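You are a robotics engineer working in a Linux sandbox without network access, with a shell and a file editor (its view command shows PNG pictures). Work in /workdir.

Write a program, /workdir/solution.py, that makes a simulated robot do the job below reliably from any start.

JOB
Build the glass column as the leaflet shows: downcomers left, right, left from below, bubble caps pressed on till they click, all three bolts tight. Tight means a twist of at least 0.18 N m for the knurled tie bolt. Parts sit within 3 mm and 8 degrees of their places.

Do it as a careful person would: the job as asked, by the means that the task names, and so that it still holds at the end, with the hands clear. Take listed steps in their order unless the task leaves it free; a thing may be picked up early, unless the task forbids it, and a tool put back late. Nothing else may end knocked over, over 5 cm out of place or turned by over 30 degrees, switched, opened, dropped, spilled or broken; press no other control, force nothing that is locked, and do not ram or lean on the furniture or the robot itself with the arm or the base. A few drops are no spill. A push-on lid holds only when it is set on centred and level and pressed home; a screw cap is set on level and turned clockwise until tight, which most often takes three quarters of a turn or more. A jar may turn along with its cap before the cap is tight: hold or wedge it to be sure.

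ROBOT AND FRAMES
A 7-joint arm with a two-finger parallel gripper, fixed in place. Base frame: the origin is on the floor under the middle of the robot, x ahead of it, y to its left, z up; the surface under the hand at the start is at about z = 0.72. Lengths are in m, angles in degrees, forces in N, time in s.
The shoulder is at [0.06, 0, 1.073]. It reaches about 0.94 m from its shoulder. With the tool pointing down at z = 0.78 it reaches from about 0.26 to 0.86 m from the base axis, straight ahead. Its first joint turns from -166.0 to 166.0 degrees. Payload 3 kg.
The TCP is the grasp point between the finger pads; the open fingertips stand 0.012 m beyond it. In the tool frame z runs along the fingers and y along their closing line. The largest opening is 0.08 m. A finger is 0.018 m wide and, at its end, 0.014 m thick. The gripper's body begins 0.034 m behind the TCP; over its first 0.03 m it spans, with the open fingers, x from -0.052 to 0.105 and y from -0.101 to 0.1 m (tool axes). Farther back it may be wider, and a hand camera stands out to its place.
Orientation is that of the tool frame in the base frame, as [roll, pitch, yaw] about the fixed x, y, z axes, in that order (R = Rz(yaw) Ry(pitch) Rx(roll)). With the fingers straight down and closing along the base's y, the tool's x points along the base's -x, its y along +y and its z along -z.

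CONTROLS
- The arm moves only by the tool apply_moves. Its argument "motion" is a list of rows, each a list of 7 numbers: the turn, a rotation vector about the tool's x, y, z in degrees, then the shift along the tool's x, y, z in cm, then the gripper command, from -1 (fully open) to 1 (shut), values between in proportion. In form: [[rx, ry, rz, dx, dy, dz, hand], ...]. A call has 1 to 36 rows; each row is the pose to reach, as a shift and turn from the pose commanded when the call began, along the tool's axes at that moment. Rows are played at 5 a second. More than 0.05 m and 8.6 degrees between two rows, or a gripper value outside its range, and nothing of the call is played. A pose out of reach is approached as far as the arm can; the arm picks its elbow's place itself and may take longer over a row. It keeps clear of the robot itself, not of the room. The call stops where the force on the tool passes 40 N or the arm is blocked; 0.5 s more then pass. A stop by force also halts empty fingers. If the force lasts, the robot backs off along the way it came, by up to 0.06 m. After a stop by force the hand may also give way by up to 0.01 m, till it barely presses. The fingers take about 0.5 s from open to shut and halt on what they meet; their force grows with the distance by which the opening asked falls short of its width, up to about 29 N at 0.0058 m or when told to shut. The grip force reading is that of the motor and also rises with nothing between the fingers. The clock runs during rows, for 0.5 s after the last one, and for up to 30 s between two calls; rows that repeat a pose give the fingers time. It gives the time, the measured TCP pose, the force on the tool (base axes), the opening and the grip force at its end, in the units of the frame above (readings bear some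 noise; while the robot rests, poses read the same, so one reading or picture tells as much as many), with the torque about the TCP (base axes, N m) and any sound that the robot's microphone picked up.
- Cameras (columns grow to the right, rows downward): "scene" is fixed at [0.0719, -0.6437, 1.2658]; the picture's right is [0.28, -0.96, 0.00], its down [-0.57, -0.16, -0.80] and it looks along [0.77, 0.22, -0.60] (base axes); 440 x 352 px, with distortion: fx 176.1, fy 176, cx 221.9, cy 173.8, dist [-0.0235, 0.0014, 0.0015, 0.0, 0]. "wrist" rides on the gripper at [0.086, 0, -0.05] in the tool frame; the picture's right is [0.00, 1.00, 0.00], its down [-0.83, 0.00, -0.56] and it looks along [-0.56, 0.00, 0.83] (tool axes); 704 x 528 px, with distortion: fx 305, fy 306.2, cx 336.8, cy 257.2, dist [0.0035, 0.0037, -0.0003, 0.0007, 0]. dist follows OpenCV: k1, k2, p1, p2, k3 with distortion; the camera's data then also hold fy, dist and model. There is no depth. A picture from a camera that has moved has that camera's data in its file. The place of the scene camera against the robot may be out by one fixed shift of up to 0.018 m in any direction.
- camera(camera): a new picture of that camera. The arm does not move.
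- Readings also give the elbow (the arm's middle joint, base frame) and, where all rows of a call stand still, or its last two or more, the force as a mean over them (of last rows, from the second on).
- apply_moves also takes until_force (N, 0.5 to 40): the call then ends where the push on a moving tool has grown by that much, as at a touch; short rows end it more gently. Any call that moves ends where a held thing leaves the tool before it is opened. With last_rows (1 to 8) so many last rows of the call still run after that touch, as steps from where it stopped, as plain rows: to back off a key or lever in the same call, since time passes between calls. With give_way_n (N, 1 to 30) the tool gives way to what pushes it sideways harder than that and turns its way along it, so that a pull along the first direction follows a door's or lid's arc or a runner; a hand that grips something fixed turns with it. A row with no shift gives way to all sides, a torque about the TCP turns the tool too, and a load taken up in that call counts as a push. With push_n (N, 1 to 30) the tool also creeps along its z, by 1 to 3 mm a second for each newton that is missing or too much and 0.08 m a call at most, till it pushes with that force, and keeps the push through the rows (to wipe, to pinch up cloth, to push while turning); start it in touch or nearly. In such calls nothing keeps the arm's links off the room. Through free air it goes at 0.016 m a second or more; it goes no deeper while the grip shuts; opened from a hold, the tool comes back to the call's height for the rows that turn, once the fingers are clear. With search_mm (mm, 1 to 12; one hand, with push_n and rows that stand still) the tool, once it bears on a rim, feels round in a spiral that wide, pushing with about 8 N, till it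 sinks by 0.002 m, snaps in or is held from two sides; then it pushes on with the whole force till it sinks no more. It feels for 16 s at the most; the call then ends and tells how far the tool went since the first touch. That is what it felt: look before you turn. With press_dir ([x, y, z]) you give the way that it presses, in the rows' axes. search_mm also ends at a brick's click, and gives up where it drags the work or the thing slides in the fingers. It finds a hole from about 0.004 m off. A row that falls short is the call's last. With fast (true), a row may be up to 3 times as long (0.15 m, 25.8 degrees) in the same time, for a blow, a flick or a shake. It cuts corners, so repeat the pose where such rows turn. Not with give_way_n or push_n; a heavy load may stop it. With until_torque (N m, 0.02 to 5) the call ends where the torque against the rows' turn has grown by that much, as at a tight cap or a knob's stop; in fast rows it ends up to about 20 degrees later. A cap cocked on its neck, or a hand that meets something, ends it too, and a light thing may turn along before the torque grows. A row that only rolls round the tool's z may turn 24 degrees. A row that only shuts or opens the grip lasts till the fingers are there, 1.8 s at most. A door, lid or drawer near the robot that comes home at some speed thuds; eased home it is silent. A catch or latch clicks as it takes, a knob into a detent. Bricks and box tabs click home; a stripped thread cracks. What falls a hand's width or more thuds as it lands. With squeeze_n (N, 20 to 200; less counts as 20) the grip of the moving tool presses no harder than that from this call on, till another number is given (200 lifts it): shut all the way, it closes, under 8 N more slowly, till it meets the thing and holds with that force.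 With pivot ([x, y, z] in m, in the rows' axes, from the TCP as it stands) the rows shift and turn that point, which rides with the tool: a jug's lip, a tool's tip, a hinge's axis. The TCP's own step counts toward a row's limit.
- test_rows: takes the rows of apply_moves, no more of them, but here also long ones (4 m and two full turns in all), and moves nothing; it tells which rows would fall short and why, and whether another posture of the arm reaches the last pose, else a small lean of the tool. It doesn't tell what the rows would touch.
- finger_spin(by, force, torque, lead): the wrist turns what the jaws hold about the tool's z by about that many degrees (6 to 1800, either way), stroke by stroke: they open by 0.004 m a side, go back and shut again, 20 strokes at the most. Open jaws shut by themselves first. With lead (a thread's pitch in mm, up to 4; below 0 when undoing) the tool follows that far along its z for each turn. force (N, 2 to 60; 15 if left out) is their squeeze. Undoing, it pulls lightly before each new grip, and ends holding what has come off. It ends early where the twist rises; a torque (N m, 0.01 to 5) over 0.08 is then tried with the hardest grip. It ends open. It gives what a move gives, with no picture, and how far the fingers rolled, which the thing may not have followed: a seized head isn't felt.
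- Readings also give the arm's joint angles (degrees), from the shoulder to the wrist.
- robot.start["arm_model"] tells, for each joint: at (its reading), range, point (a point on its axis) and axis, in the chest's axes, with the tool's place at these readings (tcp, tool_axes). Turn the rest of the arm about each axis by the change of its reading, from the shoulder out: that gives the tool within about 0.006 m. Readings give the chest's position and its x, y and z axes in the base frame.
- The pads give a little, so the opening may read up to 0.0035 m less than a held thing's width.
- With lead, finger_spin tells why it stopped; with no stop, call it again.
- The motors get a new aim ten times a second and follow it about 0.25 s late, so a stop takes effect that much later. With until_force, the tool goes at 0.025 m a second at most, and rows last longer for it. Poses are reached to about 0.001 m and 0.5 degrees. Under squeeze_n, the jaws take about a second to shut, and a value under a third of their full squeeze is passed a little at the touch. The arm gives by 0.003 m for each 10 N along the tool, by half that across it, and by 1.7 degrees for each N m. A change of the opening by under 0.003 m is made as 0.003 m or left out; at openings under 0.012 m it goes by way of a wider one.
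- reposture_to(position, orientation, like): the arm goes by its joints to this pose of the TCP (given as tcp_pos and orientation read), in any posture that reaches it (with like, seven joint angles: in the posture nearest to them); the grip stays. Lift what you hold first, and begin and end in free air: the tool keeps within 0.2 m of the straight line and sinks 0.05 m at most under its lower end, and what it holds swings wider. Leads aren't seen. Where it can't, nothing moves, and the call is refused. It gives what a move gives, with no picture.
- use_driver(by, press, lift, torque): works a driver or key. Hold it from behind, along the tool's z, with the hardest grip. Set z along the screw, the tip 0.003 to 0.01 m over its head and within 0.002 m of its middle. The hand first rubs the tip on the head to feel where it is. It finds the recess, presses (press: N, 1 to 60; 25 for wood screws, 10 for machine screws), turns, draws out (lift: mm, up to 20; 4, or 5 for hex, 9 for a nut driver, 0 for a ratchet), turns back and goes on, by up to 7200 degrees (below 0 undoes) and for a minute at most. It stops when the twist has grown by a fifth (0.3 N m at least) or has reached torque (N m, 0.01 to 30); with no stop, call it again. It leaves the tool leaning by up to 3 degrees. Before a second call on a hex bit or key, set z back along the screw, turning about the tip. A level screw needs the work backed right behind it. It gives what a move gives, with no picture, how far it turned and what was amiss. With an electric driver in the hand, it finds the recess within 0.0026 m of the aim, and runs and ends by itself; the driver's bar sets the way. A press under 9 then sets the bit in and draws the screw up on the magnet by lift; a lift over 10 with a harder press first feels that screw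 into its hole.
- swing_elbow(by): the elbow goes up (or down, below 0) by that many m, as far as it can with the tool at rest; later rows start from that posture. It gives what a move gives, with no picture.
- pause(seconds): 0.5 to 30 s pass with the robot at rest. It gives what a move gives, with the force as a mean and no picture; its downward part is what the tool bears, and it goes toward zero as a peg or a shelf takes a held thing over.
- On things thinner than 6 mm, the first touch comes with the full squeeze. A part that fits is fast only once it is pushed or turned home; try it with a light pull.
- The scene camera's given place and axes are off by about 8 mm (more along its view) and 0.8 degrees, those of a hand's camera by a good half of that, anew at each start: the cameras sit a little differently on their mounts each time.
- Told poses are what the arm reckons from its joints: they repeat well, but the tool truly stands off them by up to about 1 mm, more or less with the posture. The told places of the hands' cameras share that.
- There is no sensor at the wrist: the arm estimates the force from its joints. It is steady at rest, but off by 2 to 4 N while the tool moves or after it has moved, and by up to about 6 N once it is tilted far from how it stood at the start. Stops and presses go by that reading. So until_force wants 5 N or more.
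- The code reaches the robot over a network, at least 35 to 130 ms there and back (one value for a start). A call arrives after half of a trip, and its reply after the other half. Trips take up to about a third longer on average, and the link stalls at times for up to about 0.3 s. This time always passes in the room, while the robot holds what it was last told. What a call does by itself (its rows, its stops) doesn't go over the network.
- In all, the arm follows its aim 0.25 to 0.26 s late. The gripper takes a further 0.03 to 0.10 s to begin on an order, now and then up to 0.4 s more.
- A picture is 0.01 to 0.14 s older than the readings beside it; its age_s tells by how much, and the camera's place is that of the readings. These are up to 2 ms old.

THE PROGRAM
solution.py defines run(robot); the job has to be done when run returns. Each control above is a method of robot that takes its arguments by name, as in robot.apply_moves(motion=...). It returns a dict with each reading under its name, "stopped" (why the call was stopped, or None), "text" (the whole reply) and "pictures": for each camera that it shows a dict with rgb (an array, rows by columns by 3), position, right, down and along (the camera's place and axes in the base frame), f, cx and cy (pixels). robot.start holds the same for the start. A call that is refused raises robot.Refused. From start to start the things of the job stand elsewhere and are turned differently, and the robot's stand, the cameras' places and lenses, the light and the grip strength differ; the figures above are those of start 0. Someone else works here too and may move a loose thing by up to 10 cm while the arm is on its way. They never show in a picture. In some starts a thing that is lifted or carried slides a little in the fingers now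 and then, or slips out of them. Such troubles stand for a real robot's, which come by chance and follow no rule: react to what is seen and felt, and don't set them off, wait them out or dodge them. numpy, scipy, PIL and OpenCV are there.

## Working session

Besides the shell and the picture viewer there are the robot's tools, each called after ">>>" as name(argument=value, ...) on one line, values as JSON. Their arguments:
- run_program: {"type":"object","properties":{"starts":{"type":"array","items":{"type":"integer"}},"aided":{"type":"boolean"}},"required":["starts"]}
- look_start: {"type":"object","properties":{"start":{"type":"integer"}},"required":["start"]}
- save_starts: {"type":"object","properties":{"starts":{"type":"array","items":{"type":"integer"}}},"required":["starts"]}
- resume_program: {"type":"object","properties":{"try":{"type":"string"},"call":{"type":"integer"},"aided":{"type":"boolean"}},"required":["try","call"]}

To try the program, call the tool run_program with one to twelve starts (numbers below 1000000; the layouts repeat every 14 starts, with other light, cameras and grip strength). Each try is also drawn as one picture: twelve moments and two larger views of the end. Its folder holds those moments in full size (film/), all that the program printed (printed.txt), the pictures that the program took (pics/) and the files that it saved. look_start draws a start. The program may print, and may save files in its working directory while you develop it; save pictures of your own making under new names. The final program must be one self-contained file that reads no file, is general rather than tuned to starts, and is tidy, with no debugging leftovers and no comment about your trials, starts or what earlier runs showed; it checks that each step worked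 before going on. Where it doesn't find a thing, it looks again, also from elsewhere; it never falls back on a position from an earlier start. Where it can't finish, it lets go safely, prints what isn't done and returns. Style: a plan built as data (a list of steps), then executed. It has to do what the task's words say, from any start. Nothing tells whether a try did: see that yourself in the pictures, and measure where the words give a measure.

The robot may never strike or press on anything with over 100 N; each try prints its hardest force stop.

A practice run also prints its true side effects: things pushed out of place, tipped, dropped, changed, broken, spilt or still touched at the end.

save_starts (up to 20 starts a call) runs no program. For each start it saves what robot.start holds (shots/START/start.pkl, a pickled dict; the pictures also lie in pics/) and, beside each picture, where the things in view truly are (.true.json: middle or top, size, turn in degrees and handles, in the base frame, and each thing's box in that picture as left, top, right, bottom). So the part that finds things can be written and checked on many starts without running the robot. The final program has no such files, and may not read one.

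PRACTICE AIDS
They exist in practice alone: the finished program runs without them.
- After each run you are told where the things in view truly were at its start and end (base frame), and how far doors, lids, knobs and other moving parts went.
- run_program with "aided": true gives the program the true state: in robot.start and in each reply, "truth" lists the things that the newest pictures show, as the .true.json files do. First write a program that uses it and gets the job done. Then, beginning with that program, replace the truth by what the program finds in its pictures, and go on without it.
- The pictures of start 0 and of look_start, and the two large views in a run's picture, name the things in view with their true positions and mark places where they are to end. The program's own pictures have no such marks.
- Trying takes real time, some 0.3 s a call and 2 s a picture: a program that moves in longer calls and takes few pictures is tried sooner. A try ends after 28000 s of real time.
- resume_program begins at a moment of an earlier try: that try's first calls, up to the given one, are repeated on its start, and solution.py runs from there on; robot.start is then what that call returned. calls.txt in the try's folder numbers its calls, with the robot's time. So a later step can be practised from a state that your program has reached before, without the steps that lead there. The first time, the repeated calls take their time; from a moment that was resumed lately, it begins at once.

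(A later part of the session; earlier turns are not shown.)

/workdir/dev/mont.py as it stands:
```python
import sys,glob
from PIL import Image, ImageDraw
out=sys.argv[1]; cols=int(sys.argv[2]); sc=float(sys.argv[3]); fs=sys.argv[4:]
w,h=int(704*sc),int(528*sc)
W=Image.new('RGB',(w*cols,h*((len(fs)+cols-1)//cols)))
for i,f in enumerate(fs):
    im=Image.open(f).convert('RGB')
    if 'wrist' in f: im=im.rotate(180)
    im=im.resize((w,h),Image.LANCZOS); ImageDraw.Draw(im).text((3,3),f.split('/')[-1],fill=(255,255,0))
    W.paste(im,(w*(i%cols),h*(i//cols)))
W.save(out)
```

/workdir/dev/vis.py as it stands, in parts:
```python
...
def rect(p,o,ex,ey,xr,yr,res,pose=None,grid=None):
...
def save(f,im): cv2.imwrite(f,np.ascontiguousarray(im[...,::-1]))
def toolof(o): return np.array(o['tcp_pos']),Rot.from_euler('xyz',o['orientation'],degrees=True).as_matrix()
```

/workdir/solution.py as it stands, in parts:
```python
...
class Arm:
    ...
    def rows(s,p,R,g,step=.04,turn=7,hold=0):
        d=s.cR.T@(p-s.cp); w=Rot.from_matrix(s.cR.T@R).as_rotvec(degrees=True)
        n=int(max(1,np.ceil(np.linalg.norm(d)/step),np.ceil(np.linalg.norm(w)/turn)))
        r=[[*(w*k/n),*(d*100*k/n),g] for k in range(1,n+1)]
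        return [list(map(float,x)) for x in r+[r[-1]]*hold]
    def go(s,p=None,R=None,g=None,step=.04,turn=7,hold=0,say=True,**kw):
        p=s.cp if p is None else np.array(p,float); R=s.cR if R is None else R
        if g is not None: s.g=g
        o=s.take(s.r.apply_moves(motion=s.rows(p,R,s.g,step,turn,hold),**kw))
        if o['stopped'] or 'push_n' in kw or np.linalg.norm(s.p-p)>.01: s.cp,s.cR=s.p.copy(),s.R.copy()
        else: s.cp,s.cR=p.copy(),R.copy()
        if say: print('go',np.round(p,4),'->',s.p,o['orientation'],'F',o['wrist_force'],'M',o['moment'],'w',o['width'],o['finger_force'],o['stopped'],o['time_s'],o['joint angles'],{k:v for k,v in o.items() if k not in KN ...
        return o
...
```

View /workdir/pics/a.png

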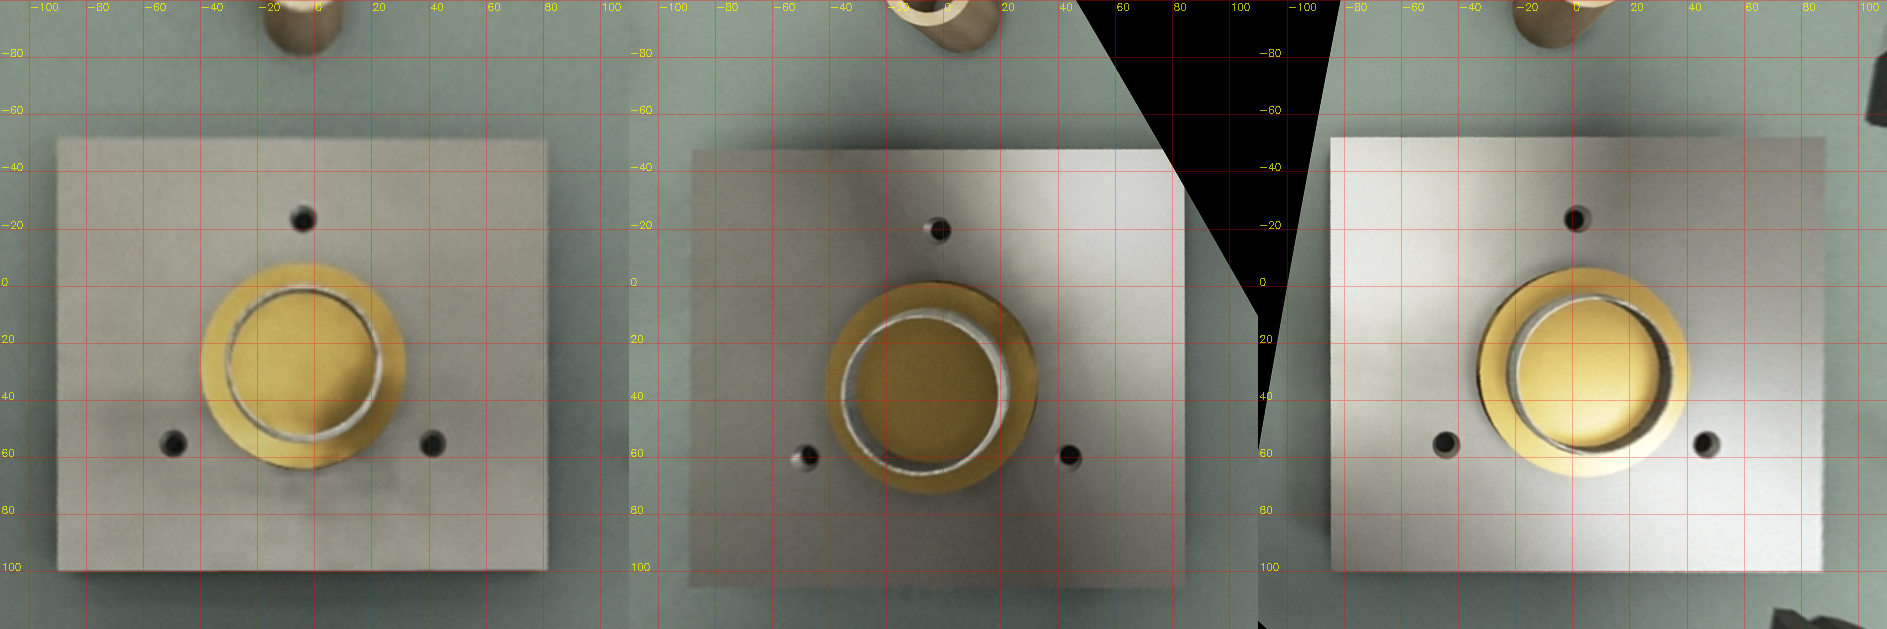

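```bash
cd /workdir; df -h . | tail -1; cat > dev/lib1.py <<'E'
import numpy as np, pickle, json
from scipy.spatial.transform import Rotation as Rot
np.set_printoptions(suppress=True,precision=4,linewidth=200)
DOWN=np.diag([-1.,1,-1]); UP=np.array([0,0,1.])
def Rz(a): return Rot.from_euler('z',a,degrees=True).as_matrix()
def Ry(a): return Rot.from_euler('y',a,degrees=True).as_matrix()
def Rx(a): return Rot.from_euler('x',a,degrees=True).as_matrix()
def att(h,l=0): return Rz(h)@Ry(-l)@DOWN
KNOWN={'stopped','text','time_s','tcp_pos','orientation','wrist_force','moment','width','finger_force','joint angles','elbow','chest position','chest axes','pictures','truth',"joints allow a turn about the tool's z of",'mean force'}
class Arm:
    def __init__(s,robot):
        s.r=robot; s.log=[]; s.take(robot.start if 'tcp_pos' in robot.start else robot.pause(seconds=.5)); s.g=1 if s.o['finger_force']>5 else 1-s.o['width']/.04; s.g=max(-1,s.g)
    def take(s,o,say=None):
        s.o=o; s.p=np.array(o['tcp_pos']); s.R=Rot.from_euler('xyz',o['orientation'],degrees=True).as_matrix()
        if say or o['stopped']: print(' ',say,s.p,o['orientation'],'F',o['wrist_force'],'M',o['moment'],'w',o['width'],o['finger_force'],o['stopped'],o['time_s'],{k:v for k,v in o.items() if k not in KNOWN})
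        return o
    def rows(s,p,R,g,step=.04,turn=8,hold=0):
        d=s.R.T@(p-s.p); w=Rot.from_matrix(s.R.T@R).as_rotvec(degrees=True)
        n=int(max(1,np.ceil(np.linalg.norm(d)/step),np.ceil(np.linalg.norm(w)/turn)))
        r=[[*(w*k/n),*(d*100*k/n),g] for k in range(1,n+1)]
        return [list(map(float,x)) for x in r+[r[-1]]*hold]
    def go(s,p=None,R=None,w=None,step=.04,turn=8,hold=0,say=None,**kw):
        p=s.p if p is None else np.array(p,float); R=s.R if R is None else R
        if w is not None: s.g=1-w/.04
        return s.take(s.r.apply_moves(motion=s.rows(p,R,s.g,step,turn,hold),**kw),say)
    def fine(s,p,R,w=None):
        e=[]
        for i in range(4):
            s.go(p,R,w,hold=1); e.append(np.round((s.p-p)*1000,1).tolist())
            if np.linalg.norm(s.p-p)<.00025: break
        print('  fine',e)
    def pic(s,name,cam='wrist'):
        o=s.r.camera(camera=cam); p={k:v for k,v in o['pictures'][cam].items() if k!='rgb'}
        s.log.append(dict(name=name,cam=cam,pic=p,truth=o.get('truth'),o={k:v for k,v in s.o.items() if k!='pictures'}))
        pickle.dump(s.log,open('log.pkl','wb')); s.truth=o.get('truth'); return o
    def near(s,name,p):
        c=[t for t in s.truth or [] if name in t['name']]
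        return min(c,key=lambda t:np.linalg.norm(np.array(t['centre'])-p)) if c else None
E
cat dev/lib1.py > solution.py; cat >> solution.py <<'E'
def run(robot):
    a=Arm(robot)
    O=np.array([.64,.11,0])
    def pick(name,p,R,w,up=.04):
        print('PICK',name); p=np.array(p)
        a.go([*a.p[:2],max(a.p[2],.86)]); a.go([*p[:2],max(.86,p[2]+up)],R,w=w)
        a.fine(p+UP*up,R); a.pic(name+' hover')
        a.fine(p,R); a.go(w=0,hold=2,say='grip')
        a.go(p+UP*.05,R,step=.015,hold=1,say='lift'); a.pic(name+' held'); print('  ',a.near(name,a.p))
    def place(name,p,R,w,up=.02,f=8):
        p=np.array(p)
        a.go([*a.p[:2],max(a.p[2],p[2]+.05)]); a.go([*p[:2],a.p[2]],R)
        a.fine(p+UP*up,R); a.pic(name+' over'); print('  ',a.near(name,a.p))
        a.go(p-UP*.008,R,step=.003,until_force=f,say='down')
        a.take(robot.pause(seconds=.5),'rest')
        a.pic(name+' down'); print('  ',a.near(name,a.p))
        a.go(w=w,hold=1,say='open')
        a.go(a.p+UP*.04,R,hold=1); a.pic(name+' placed'); print('  ',a.near(name,p))
    pick('glass',[.665,.38,.756],att(0),.08)
    place('glass',O+UP*(.752+.024),att(0),.08)
    pick('plate',[.59,.28,.762],att(-70),.018)
    place('plate',O+UP*(.786+.018),att(-70),.018)
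    pick('downcomer',[.595,-.04,.769],att(-90),.03)
    place('downcomer',O+[0,.018,.790+.019],att(-90),.022,up=.025)
    pick('cap',[.655,-.095,.751],att(-90),.035)
    place('cap',O+[0,0,.790+.019],att(-90),.03,up=.025,f=20)
    print('.'*1800)
E
```

```text
/dev/vda        252G  1.5G   80G   2% /
```

>>> run_program(starts=[12], aided=true)

```text
start 12: the program ran to its end; ended at 97 s after 99 calls; force stops 2, the hardest at 55 N; side effects: none; picture: runs/006_start12/film.png
truly, at the start (base frame, m): sight glass middle [0.765, 0.475, 0.749], turned -90.0 degrees; bubble plate middle [0.77, 0.28, 0.75], turned 90.0 degrees; brass downcomer middle [0.595, -0.04, 0.75], turned -90.0 degrees; sight glass middle [0.765, 0.38, 0.749], turned -90.0 degrees; bubble plate middle [0.68, 0.28, 0.75], turned -90.0 degrees; brass downcomer middle [0.595, -0.095, 0.75], turned -90.0 degrees; sight glass middle [0.68, 0.458, 0.749], turned -1.0 degrees; bubble plate middle [0.59, 0.28, 0.75], turned 90.0 degrees; brass downcomer middle [0.595, -0.15, 0.75], turned -90.0 degrees; sight glass middle [0.665, 0.38, 0.749], turned -90.0 degrees; three-lobed head flange middle [0.648, -0.235, 0.757], turned -90.0 degrees; dial thermometer middle [0.528, -0.127, 0.751], turned -59.0 degrees; bubble cap middle [0.623, -0.006, 0.741], turned 30.0 degrees; bubble cap middle [0.655, -0.095, 0.741], turned -90.0 degrees; bubble cap middle [0.672, -0.149, 0.741], turned -35.0 degrees; knurled tie bolt middle [0.77, -0.05, 0.821], turned -90.0 degrees
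truly, at the end (base frame, m): brass downcomer middle [0.64, 0.128, 0.768], turned -90.0 degrees; bubble plate middle [0.68, 0.28, 0.75], turned -90.0 degrees; brass downcomer middle [0.595, -0.095, 0.75], turned -90.0 degrees; sight glass middle [0.685, 0.465, 0.749], turned -2.0 degrees; bubble plate middle [0.51, 0.031, 0.74], turned 93.0 degrees; brass downcomer middle [0.595, -0.15, 0.75], turned -90.0 degrees; sight glass middle [0.64, 0.11, 0.769], turned -89.0 degrees; three-lobed head flange middle [0.648, -0.235, 0.757], turned -90.0 degrees; dial thermometer middle [0.528, -0.127, 0.751], turned -59.0 degrees; bubble cap middle [0.623, -0.006, 0.741], turned 30.0 degrees; bubble cap middle [0.64, 0.11, 0.761], turned -90.0 degrees; bubble cap middle [0.672, -0.149, 0.741], turned -35.0 degrees; knurled tie bolt middle [0.77, -0.05, 0.821], turned -90.0 degrees; knurled tie bolt middle [0.77, -0.135, 0.821], turned -90.0 degrees; knurled tie bolt middle [0.77, -0.22, 0.821], turned -90.0 degrees; column foot middle [0.645, 0.11, 0.744], turned -90.0 degrees
0.5, -0.3, 1.4] M [0.12, 0.14, -0.11] w 0.0196 26.0 None 93.8 {'stops so far': '2, the hardest at 55 N'}
  rest [0.6402 0.11   0.8012] [180.0, 0.2, 90.2] F [0.5, -0.2, 1.3] M [0.12, 0.16, -0.09] w 0.0196 26.3 None 94.9 {'stops so far': '2, the hardest at 55 N'}
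   {'name': 'bubble cap', 'centre': [0.64, 0.11, 0.792], 'size': [0.02, 0.02, 0.018], 'yaw': -90.0, 'tilt': 0, 'foot_top_z': [0.783, 0.801]}
  open [0.6401 0.11   0.8013] [180.0, 0.2, 90.2] F [0.4, -0.3, 1.4] M [0.11, 0.13, -0.11] w 0.0304 0.1 None 96.1 {'stops so far': '2, the hardest at 55 N'}
   {'name': 'bubble cap', 'centre': [0.64, 0.11, 0.761], 'size': [0.02, 0.02, 0.018], 'yaw': -90.0, 'tilt': 0, 'foot_top_z': [0.752, 0.77]}
........................................................................................................................................................................................................................................................................................................................................................................................................................................................................................................................................................................................................................................................................................................................................................................................................................................................................................................................................................................................................................................................................................................................................................................................................................................................................................................................................................................................................................................................................................................................................................................................................................................................................................................................................................................................................................................................................
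```

```bash
cd /workdir; cat > dev/pr.sh <<'E'
sed -e "s/{'stops so far[^}]*}//; s/'name': '[a-z -]*', //; s/'size': \[[^]]*\], //; /^\.\.\.\./d; s/, /,/g; s/'//g" $1/printed.txt | cut -c1-260
E
sh dev/pr.sh runs/006_start12 | head -44; python3 dev/mont.py pics/a.png 4 .7 $(ls runs/006_start12/pics/*wrist.png | sed -n 2,9p)
```

```text
PICK glass
  fine [[-0.2,0.5,0.2],[-0.1,0.4,0.1],[0.4,-0.4,-0.7],[-0.6,0.0,0.4]]
  None [0.6697 0.3847 0.7748] [176.4,1.1,-179.3] F [-1.0,0.2,5.1] M [0.39,0.06,-0.03] w 0.0801 0.1 stopped in row 2: the force on the tool passed its limit at 46 N (the readings are from after the stop); the commanded pose is now the measured one 10.8 
  None [0.6711 0.3827 0.7752] [175.7,1.1,-180.0] F [2.8,-2.1,3.5] M [0.15,0.2,-0.08] w 0.0801 0.1 stopped in row 2: the force on the tool passed its limit at 55 N (the readings are from after the stop); the commanded pose is now the measured one 12.8 
  fine [[3.3,3.1,18.5],[4.7,4.7,18.8],[4.1,3.9,18.6],[6.1,2.7,19.2]]
  grip [0.6707 0.3857 0.7748] [177.3,1.3,-179.9] F [0.0,-0.1,4.1] M [0.21,0.04,0.03] w 0.0595 26.1 None 14.1 
  lift [0.6641 0.3796 0.8048] [-179.6,-0.2,180.0] F [1.5,0.1,-0.4] M [0.06,0.11,-0.05] w 0.0595 26.1 None 15.5 
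   {centre: [0.658,0.379,0.779],yaw: -90.0,tilt: 3,foot_top_z: [0.76,0.799]}
  fine [[1.1,0.7,0.7],[0.8,0.3,0.9],[0.4,0.4,1.0],[0.2,0.6,1.1]]
   {centre: [0.636,0.11,0.772],yaw: -90.0,tilt: 6,foot_top_z: [0.751,0.792]}
  down [0.6412 0.1102 0.7952] [-179.8,0.2,-179.7] F [1.7,-0.5,1.5] M [0.09,0.06,-0.05] w 0.0595 25.7 stopped in row 4: the force on the tool changed by as much as was asked; the commanded pose now lies on the rows line,as far along as the tool got 23.4 
  rest [0.6412 0.1104 0.7954] [-179.8,0.2,-179.7] F [1.4,-0.5,1.0] M [0.12,0.06,-0.05] w 0.0595 25.6 None 24.5 
   {centre: [0.637,0.111,0.771],yaw: -90.0,tilt: 4,foot_top_z: [0.752,0.79]}
  open [0.6412 0.1104 0.7954] [-179.8,0.2,-179.7] F [1.3,-0.3,1.3] M [0.11,0.08,-0.07] w 0.0801 0.0 None 25.7 
   {centre: [0.64,0.11,0.769],yaw: -90.0,tilt: 0,foot_top_z: [0.752,0.786]}
PICK plate
  fine [[-0.3,0.1,0.8],[-0.4,0.1,0.0],[0.6,-0.6,-0.2],[-0.5,-0.1,-0.1]]
  fine [[1.0,0.8,2.0],[0.8,0.7,1.9],[0.6,0.4,1.8],[0.6,0.4,1.9]]
  grip [0.59  0.28  0.763] [-179.5,0.2,110.0] F [2.9,1.3,11.7] M [0.06,0.2,0.01] w 0.0112 25.7 None 39.3 
  lift [0.5881 0.2782 0.805 ] [-179.5,-0.1,110.0] F [0.7,0.3,-0.6] M [0.2,0.2,0.04] w 0.0112 25.4 None 40.8 
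   {centre: [0.588,0.278,0.792],yaw: 92.0,tilt: 0,foot_top_z: [0.781,0.804]}
  fine [[0.0,0.1,0.1]]
   {centre: [0.64,0.11,0.811],yaw: 92.0,tilt: 1,foot_top_z: [0.8,0.823]}
  down [0.6415 0.1104 0.8048] [-180.0,0.1,110.1] F [1.5,-0.7,1.5] M [0.27,0.16,0.05] w 0.0112 25.4 stopped in row 10: the force on the tool changed by as much as was asked; the commanded pose now lies on the rows line,as far along as the tool got 47.0 
  rest [0.6402 0.1098 0.8046] [-180.0,0.1,110.1] F [1.5,-0.2,0.1] M [0.2,0.17,0.04] w 0.0112 25.9 None 48.0 
   {centre: [0.64,0.11,0.792],yaw: 92.0,tilt: 0,foot_top_z: [0.781,0.803]}
  open [0.6402 0.1098 0.8046] [-180.0,0.1,110.1] F [1.5,-0.4,0.1] M [0.22,0.17,0.04] w 0.0171 0.1 None 49.4 
   {centre: [0.64,0.11,0.831],yaw: 92.0,tilt: 0,foot_top_z: [0.82,0.842]}
PICK downcomer
  fine [[-0.5,0.0,-0.4],[0.5,0.9,0.6],[0.1,-0.4,-0.8],[-0.8,-0.1,-0.1]]
  fine [[0.7,0.3,0.0],[-0.7,-0.3,0.0],[0.7,0.2,0.1],[-0.5,-0.3,0.1]]
  grip [ 0.5945 -0.0403  0.769 ] [-179.7,0.3,90.1] F [-0.5,1.1,0.5] M [-0.07,-0.04,-0.2] w 0.0112 26.2 None 62.0 
  lift [ 0.5952 -0.04    0.8188] [-179.9,-0.2,89.6] F [0.4,0.9,0.6] M [-0.17,0.07,-0.26] w 0.0112 25.8 None 63.6 
   {centre: [0.596,-0.039,0.8],yaw: -90.0,tilt: 0,foot_top_z: [0.784,0.816]}
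  fine [[0.1,0.0,-0.0]]
   {centre: [0.64,0.129,0.815],yaw: -90.0,tilt: 0,foot_top_z: [0.799,0.831]}
  down [0.6396 0.1279 0.8012] [-179.9,-0.2,90.0] F [0.4,0.0,-0.4] M [-0.15,0.2,-0.13] w 0.0112 25.6 None 70.1 
  rest [0.6396 0.1278 0.8014] [-179.9,-0.2,90.0] F [0.3,0.1,-0.4] M [-0.15,0.18,-0.14] w 0.0112 26.2 None 71.1 
   {centre: [0.64,0.128,0.782],yaw: -90.0,tilt: 0,foot_top_z: [0.766,0.798]}
  open [0.6395 0.1279 0.8014] [179.6,0.0,90.0] F [0.7,0.6,-0.3] M [-0.21,0.22,-0.08] w 0.022 0.0 None 72.3 
   {centre: [0.64,0.128,0.768],yaw: -90.0,tilt: 0,foot_top_z: [0.752,0.784]}
PICK cap
  fine [[0.0,0.0,0.1]]
  fine [[0.7,-0.1,0.1],[-0.1,0.4,0.1],[0.4,-1.0,0.3],[-0.3,0.5,-0.3]]
```

View /workdir/pics/a.png

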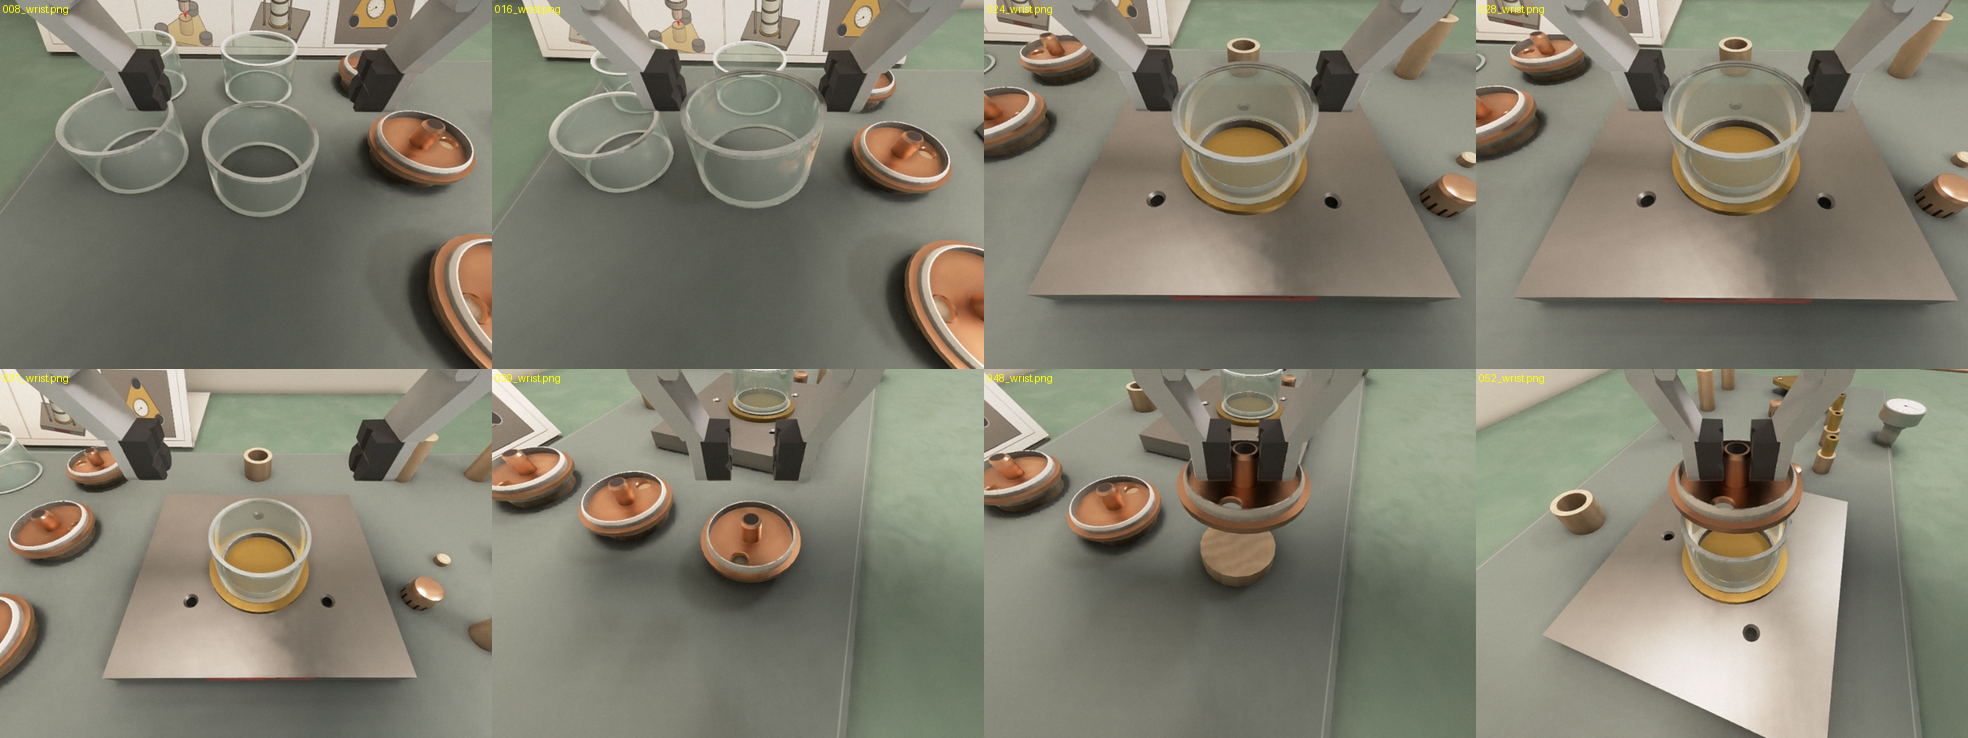

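```bash
cd /workdir; cat dev/lib1.py > solution.py; cat >> solution.py <<'E'
def run(robot):
    a=Arm(robot)
    sc=robot.start['pictures']['scene']
    P=np.array([.64,.11,.9]); R=att(0)
    a.go(P,R,hold=2)
    def e(o): return np.round((np.array(o['tcp_pos'])-P)*1000,1).tolist()
    def mv(d,n=1,hold=0,g=-1,**kw):
        d=R.T@np.array(d)/10
        rows=[[0,0,0,*map(float,d*k/n),g] for k in range(1,n+1)]
        return robot.apply_moves(motion=rows+[rows[-1]]*hold,**kw)
    print('start',e(a.o))
    print('zero',[e(mv([0,0,0])) for i in range(5)])
    print('zero hold',[e(mv([0,0,0],hold=3)) for i in range(4)])
    print('x+.3',[(e(mv([.3,0,0])),e(robot.pause(seconds=.5))) for i in range(6)])
    print('x-.3 hold',[e(mv([-.3,0,0],hold=3)) for i in range(6)])
    print('y+1',[e(mv([0,1,0],hold=1)) for i in range(4)])
    print('y-1',[e(mv([0,-1,0],hold=1)) for i in range(4)])
    for hold in (0,3):
        print('z',hold,[(e(mv([0,0,s*30],n=3,hold=hold)),e(robot.pause(seconds=.5))) for s in (-1,1,-1,1)])
    print('z uf',[(e(mv([0,0,-5],n=2,until_force=8)),e(robot.pause(seconds=.5))) for s in range(6)])
    print('z slow',[(e(mv([0,0,-5],n=10)),e(robot.pause(seconds=.5))) for s in range(6)])
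    print('grip',[e(mv([0,0,0],g=g)) for g in (0,1,-1)])
    a.take(robot.pause(seconds=.5))
    Q=sc['position']+sc['along']*.3
    az=np.degrees(np.arctan2(sc['along'][1],sc['along'][0]))
    a.go([.5,0,1.1])
    Rv=Rz(az)@Ry(30)
    a.go(Q-[0,0,.06],Rv@Rz(80)@DOWN)
    a.go(Q-[0,0,.06],Rv@Rz(150)@DOWN,hold=2,say='h')
    pickle.dump((a.o,robot.camera(camera='scene')),open(f'h.pkl','wb'))
E
```

```text
(no output)
```

>>> run_program(starts=[7], aided=true)

```text
start 7: the program ran to its end; ended at 108 s after 84 calls; force stops 0; side effects: none; picture: runs/007_start7/film.png
truly, at the start (base frame, m): sight glass middle [0.753, 0.518, 0.749], turned 17.0 degrees; bubble plate middle [0.77, 0.28, 0.75], turned 90.0 degrees; brass downcomer middle [0.595, -0.04, 0.75], turned -90.0 degrees; sight glass middle [0.776, 0.373, 0.749], turned 28.0 degrees; bubble plate middle [0.68, 0.28, 0.75], turned -90.0 degrees; brass downcomer middle [0.595, -0.095, 0.75], turned -90.0 degrees; sight glass middle [0.631, 0.49, 0.749], turned -16.0 degrees; bubble plate middle [0.59, 0.28, 0.75], turned 90.0 degrees; brass downcomer middle [0.595, -0.15, 0.75], turned -90.0 degrees; sight glass middle [0.674, 0.386, 0.749], turned -36.0 degrees; three-lobed head flange middle [0.648, -0.235, 0.757], turned -90.0 degrees; dial thermometer middle [0.802, 0.112, 0.752], turned -3.0 degrees; bubble cap middle [0.626, -0.055, 0.741], turned -92.0 degrees; bubble cap middle [0.655, -0.095, 0.741], turned -90.0 degrees; bubble cap middle [0.655, -0.15, 0.741], turned -90.0 degrees; knurled tie bolt middle [0.77, -0.05, 0.821], turned -90.0 degrees
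truly, at the end (base frame, m): sight glass middle [0.753, 0.518, 0.749], turned 17.0 degrees; bubble plate middle [0.77, 0.28, 0.75], turned 90.0 degrees; sight glass middle [0.776, 0.373, 0.749], turned 28.0 degrees; bubble plate middle [0.68, 0.28, 0.75], turned -90.0 degrees; sight glass middle [0.631, 0.49, 0.749], turned -16.0 degrees; bubble plate middle [0.59, 0.28, 0.75], turned 90.0 degrees; sight glass middle [0.674, 0.386, 0.749], turned -36.0 degrees; three-lobed head flange middle [0.648, -0.235, 0.757], turned -90.0 degrees; dial thermometer middle [0.802, 0.112, 0.752], turned -3.0 degrees; bubble cap middle [0.626, -0.055, 0.741], turned -92.0 degrees; bubble cap middle [0.655, -0.095, 0.741], turned -90.0 degrees
start [-0.2, 0.1, -0.1]
zero [[-0.4, 0.1, -0.4], [-0.3, 0.1, -0.3], [-0.3, 0.1, -0.3], [-0.3, 0.1, -0.3], [-0.3, 0.1, -0.3]]
zero hold [[-0.3, 0.1, -0.3], [-0.3, 0.1, -0.3], [-0.3, 0.1, -0.3], [-0.3, 0.1, -0.3]]
x+.3 [([0.4, 0.5, -0.3], [0.5, 0.5, -0.2]), ([0.5, 0.5, -0.2], [0.5, 0.5, -0.2]), ([0.5, 0.5, -0.2], [0.5, 0.5, -0.2]), ([0.5, 0.5, -0.2], [0.5, 0.5, -0.2]), ([1.9, -0.2, -0.4], [1.9, -0.1, -0.2]), ([1.9, -0.1, -0.2], [1.9, -0.1, -0.2])]
x-.3 hold [[1.9, -0.1, -0.2], [1.9, -0.1, -0.2], [1.1, 0.2, -0.6], [1.1, 0.3, -0.6], [0.1, -0.4, -0.2], [0.0, -0.4, -0.3]]
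y+1 [[-0.2, 0.9, -0.2], [0.2, 1.9, -0.5], [-0.4, 2.9, -0.5], [-0.1, 4.5, -0.5]]
y-1 [[-0.4, 3.0, -0.5], [0.1, 2.0, -0.9], [0.6, 1.1, -0.7], [0.0, -0.1, -0.5]]
z 0 [([-0.3, 0.0, -30.2], [-0.4, -0.1, -30.3]), ([-0.4, 0.3, -0.8], [-0.4, 0.4, -0.9]), ([0.1, -0.2, -29.9], [-0.1, -0.1, -30.0]), ([-0.4, 0.2, -0.5], [-0.3, 0.1, -0.6])]
z 3 [([-0.4, -0.3, -30.3], [-0.4, -0.3, -30.3]), ([0.1, 0.0, -0.2], [0.1, 0.0, -0.3]), ([-0.2, 0.1, -30.4], [-0.1, 0.1, -30.4]), ([0.0, -0.4, -0.8], [0.0, -0.4, -0.8])]
z uf [([-0.2, -0.2, -5.6], [-0.2, -0.1, -5.3]), ([-0.1, -0.1, -10.1], [-0.1, -0.1, -9.9]), ([-0.1, -0.2, -15.6], [-0.2, -0.2, -15.5]), ([0.0, -0.2, -20.9], [0.0, -0.2, -20.6]), ([-0.2, -0.1, -25.7], [-0.2, -0.1, -25.5]), ([0.2, 0.1, -30.3], [0.1, 0.1, -30.2])]
z slow [([0.0, 0.1, -35.9], [0.0, 0.2, -35.7]), ([-0.2, 0.3, -40.1], [-0.2, 0.3, -40.0]), ([-0.5, 0.3, -45.3], [-0.5, 0.3, -45.2]), ([-0.4, 0.4, -50.8], [-0.4, 0.4, -50.6]), ([-0.4, 0.4, -55.1], [-0.4, 0.4, -55.0]), ([-0.1, 0.3, -60.6], [-0.1, 0.3, -60.5])]
grip [[-0.1, 0.3, -60.5], [-0.1, 0.3, -60.5], [-0.1, 0.3, -60.5]]
  h [ 0.3162 -0.3904  1.0647] [163.9, 25.5, -11.2] F [-1.3, -0.7, -0.3] M [-0.02, 0.11, 0.04] w 0.0799 0.1 None 107.8 {}
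```

```bash
cd /workdir/dev; python3 -c "
from vis import *
o,c=pickle.load(open(f'../runs/007_start7/h.pkl','rb')); t,R=toolof(o)
save('../pics/a.png',rect(c['pictures']['scene'],t-R[:,0]*.052,R[:,1],R[:,2],(-.13,.13),(-.18,.04),.0004,grid=.02))
"
python3 - <<'E'
s=open('lib1.py').read()
s=s.replace("s.g=max(-1,s.g)","s.g=max(-1,s.g); s.cp,s.cR=s.p.copy(),s.R.copy()")
s=s.replace("d=s.R.T@(p-s.p); w=Rot.from_matrix(s.R.T@R)","d=s.cR.T@(p-s.cp); w=Rot.from_matrix(s.cR.T@R)")
s=s.replace("p=s.p if p is None else np.array(p,float); R=s.R if R is None else R","p=s.cp if p is None else np.array(p,float); R=s.cR if R is None else R")
s=s.replace("        return s.take(s.r.apply_moves(motion=s.rows(p,R,s.g,step,turn,hold),**kw),say)\n","""        o=s.take(s.r.apply_moves(motion=s.rows(p,R,s.g,step,turn,hold),**kw),say)
        k=1 if o['stopped'] or 'push_n' in kw else .3 if np.linalg.norm(p-s.cp)>.003 else 0
        s.cp=p+k*(s.p-p); s.cR=R@Rot.from_rotvec(k*Rot.from_matrix(R.T@s.R).as_rotvec()).as_matrix()
        return o
""")
i=s.index("    def fine"); j=s.index("    def pic")
s=s[:i]+"    def fine(s,p,R,w=None): s.go(p,R,w,hold=1)\n"+s[j:]
open('lib1.py','w').write(s)
E
cd ..; cat dev/lib1.py > solution.py; cat >> solution.py <<'E'
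def run(robot):
    a=Arm(robot)
    O=np.array([.64,.11,0])
    def tell(name,p):
        t=a.near(name,p); print('   true',t and (t['centre'],t['yaw'],t['tilt'],t['foot_top_z']))
    def pick(name,p,R,w,up=.04,H=.97):
        print('PICK',name); p=np.array(p)
        a.go([*a.cp[:2],max(a.cp[2],H)]); a.go([*p[:2],max(H,p[2]+up)],R,w=w)
        a.fine(p+UP*up,R); a.pic(name+' hover')
        a.go(p,R,step=.01,until_force=10); a.go(w=0,hold=2,say='grip')
        a.go(p+UP*.06,R,step=.015,hold=1); a.pic(name+' held'); tell(name,a.p)
    def place(name,p,R,w,up=.02,f=8,H=.97):
        p=np.array(p)
        a.go([*a.cp[:2],max(a.cp[2],p[2]+up+.02,H)]); a.go([*p[:2],a.cp[2]],R)
        a.fine(p+UP*up,R); a.pic(name+' over'); tell(name,a.p)
        a.go(p-UP*.01,R,step=max(.003,(up+.01)/35),until_force=f,say='down')
        if name=='cap':
            a.pic(name+' down'); tell(name,a.p)
            a.go(a.cp-UP*.015,R,step=.002,until_force=30,say='press')
            a.take(robot.pause(seconds=.5),'rest')
        a.pic(name+' down'); tell(name,a.p)
        if name=='bolt':
            for i in range(3):
                o=a.take(robot.finger_spin(by=1800,force=20,torque=.25,lead=1),'spin'); a.pic('spun'); tell(name,a.p)
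                if 'twist' in o['text']: break
            a.cp,a.cR=a.p.copy(),a.R.copy()
        a.go(w=w,hold=1)
        a.go(a.cp+UP*.04,R,hold=1); a.pic(name+' placed'); tell(name,p)
    G=[([.674,.386],70,0),([.631,.49],38,0),([.776,.373],28,15)]
    for k in range(3):
        z=.752+.037*k
        g,h,l=G[k]
        pick('glass',[*g,.757],att(h,l),.075)
        place('glass',O+UP*(z+.025),att(0,l),.078)
        h=(-80,90,-80)[k]
        pick('plate',[.59+.09*k,.28,.7655],att(h),.022)
        place('plate',O+UP*(z+.034+.0215),att(h),.022)
        pick('downcomer',[.595,-.15+.055*k,.769],att(-45 if k==2 else 0),.022)
        place('downcomer',O+[0,.018*(1,-1,1)[k],z+.037+.019],att(h),.022,up=.025)
        pick('cap',[*[(.655,-.095),(.655,-.15),(.626,-.055)][k],.751],att(0 if k==2 else 90),.03)
        place('cap',O+[0,0,z+.037+.019],att(h),.03,up=.025)
    # drag the far glass
    g=np.array([.753,.518,0]); d=g-[.06,0,0]; d/=np.linalg.norm(d); h=np.degrees(np.arctan2(d[1],d[0]))
    R=att(h,32); p=g-d*.012+UP*.768
    a.go(a.cp+UP*.05); a.go(p-d*.02+UP*.18,R,w=0); a.go(p+UP*.03,R,say='far'); a.pic('far')
    a.go(p,R,step=.005,until_force=10,say='in'); a.pic('far')
    a.go(p-d*.12,R,step=.01,say='drag'); a.go(a.cp+UP*.05); a.pic('far'); tell('glass',a.p)
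    g=a.near('glass',a.p)['centre']
    z=.752+.037*3
    pick('glass',[*g[:2],.757],att(h,10),.075)
    place('glass',O+UP*(z+.025),att(0,10),.078)
    pick('flange',[.635,-.235,.770],att(0),.04)
    place('flange',O+UP*(z+.034+.026),att(0),.04)
    for k,an in enumerate((0,120,240)):
        pick('bolt',[.77,-.05-.085*k,.909],att(0),.04)
        place('bolt',O+Rz(an)@[.052,0,.909+.012],att(an+180 if k else 0),.04,up=.175)
    pick('thermo',[.802,.112,.768],att(0),.06)
    place('thermo',O+UP*.945,att(0),.06,up=.03)
    print('.'*1800)
E
```

```text
(no output)
```

View /workdir/pics/a.png

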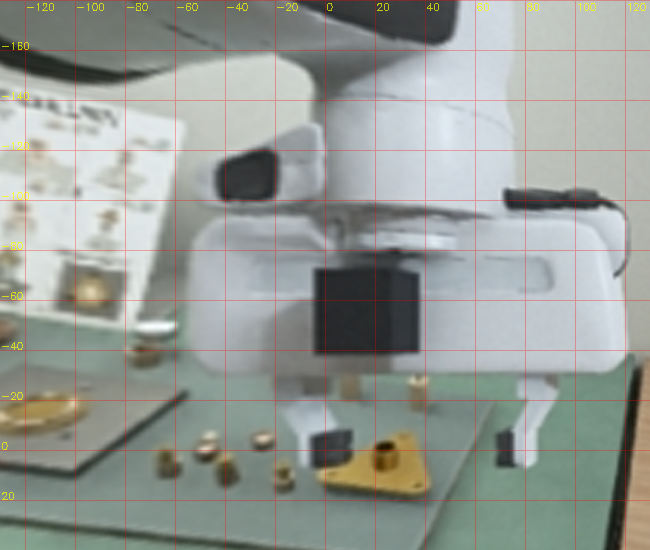

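>>> run_program(starts=[7], aided=true)

```text
start 7: the program ran to its end; ended at 681 s after 342 calls; force stops 1, the hardest at 40 N; side effects: none; picture: runs/008_start7/film.png
truly, at the start (base frame, m): sight glass middle [0.753, 0.518, 0.749], turned 17.0 degrees; bubble plate middle [0.77, 0.28, 0.75], turned 90.0 degrees; brass downcomer middle [0.595, -0.04, 0.75], turned -90.0 degrees; sight glass middle [0.776, 0.373, 0.749], turned 28.0 degrees; bubble plate middle [0.68, 0.28, 0.75], turned -90.0 degrees; brass downcomer middle [0.595, -0.095, 0.75], turned -90.0 degrees; sight glass middle [0.631, 0.49, 0.749], turned -16.0 degrees; bubble plate middle [0.59, 0.28, 0.75], turned 90.0 degrees; brass downcomer middle [0.595, -0.15, 0.75], turned -90.0 degrees; sight glass middle [0.674, 0.386, 0.749], turned -36.0 degrees; three-lobed head flange middle [0.648, -0.235, 0.757], turned -90.0 degrees; dial thermometer middle [0.802, 0.112, 0.752], turned -3.0 degrees; bubble cap middle [0.626, -0.055, 0.741], turned -92.0 degrees; bubble cap middle [0.655, -0.095, 0.741], turned -90.0 degrees; bubble cap middle [0.655, -0.15, 0.741], turned -90.0 degrees; knurled tie bolt middle [0.77, -0.05, 0.821], turned -90.0 degrees
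truly, at the end (base frame, m): sight glass middle [0.639, 0.102, 0.88], turned 4.0 degrees; bubble plate middle [0.639, 0.102, 0.866], turned 109.0 degrees; brass downcomer middle [0.633, 0.119, 0.863], turned -89.0 degrees; sight glass middle [0.639, 0.103, 0.843], turned 19.0 degrees; bubble plate middle [0.639, 0.104, 0.829], turned -71.0 degrees; sight glass middle [0.639, 0.104, 0.806], turned -36.0 degrees; bubble plate middle [0.639, 0.105, 0.792], turned 105.0 degrees; sight glass middle [0.64, 0.105, 0.769], turned -97.0 degrees; three-lobed head flange middle [0.717, 0.077, 0.891], turned 38.0 degrees; dial thermometer middle [0.802, 0.112, 0.752], turned -4.0 degrees; bubble cap middle [0.639, 0.102, 0.872], turned -154.0 degrees; knurled tie bolt middle [0.692, 0.109, 0.828], turned 53.0 degrees; knurled tie bolt middle [0.599, 0.218, 0.74], turned -83.0 degrees; knurled tie bolt middle [0.571, -0.02, 0.749], turned 153.0 degrees; column foot middle [0.645, 0.105, 0.744], turned -85.0 degrees; column kit board middle [0.67, 0.11, 0.748], turned -90.0 degrees
 40 N', 'stopped in row 2': "the force on the tool changed by as much as was asked; the commanded pose now lies on the row's line, as far along as the tool got"}
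  grip [0.8029 0.1119 0.8624] [179.9, -0.5, 179.9] F [2.2, 1.0, 0.4] M [-0.21, 0.29, 0.01] w 0.0 32.3 None 669.0 {'stops so far': '1, the hardest at 40 N'}
   true ([0.802, 0.112, 0.752], -4.0, 6, [0.73, 0.773])
   true ([0.802, 0.112, 0.752], -4.0, 6, [0.73, 0.773])
  down [0.6388 0.1104 0.9317] [-179.9, 0.3, -180.0] F [1.5, 0.8, 1.0] M [-0.24, 0.24, 0.12] w 0.0 33.0 None 678.0 {'stops so far': '1, the hardest at 40 N'}
   true ([0.802, 0.112, 0.752], -4.0, 6, [0.73, 0.773])
   true ([0.802, 0.112, 0.752], -4.0, 6, [0.73, 0.773])
........................................................................................................................................................................................................................................................................................................................................................................................................................................................................................................................................................................................................................................................................................................................................................................................................................................................................................................................................................................................................................................................................................................................................................................................................................................................................................................................................................................................................................................................................................................................................................................................................................................................................................................................................................................................................................................................................
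```

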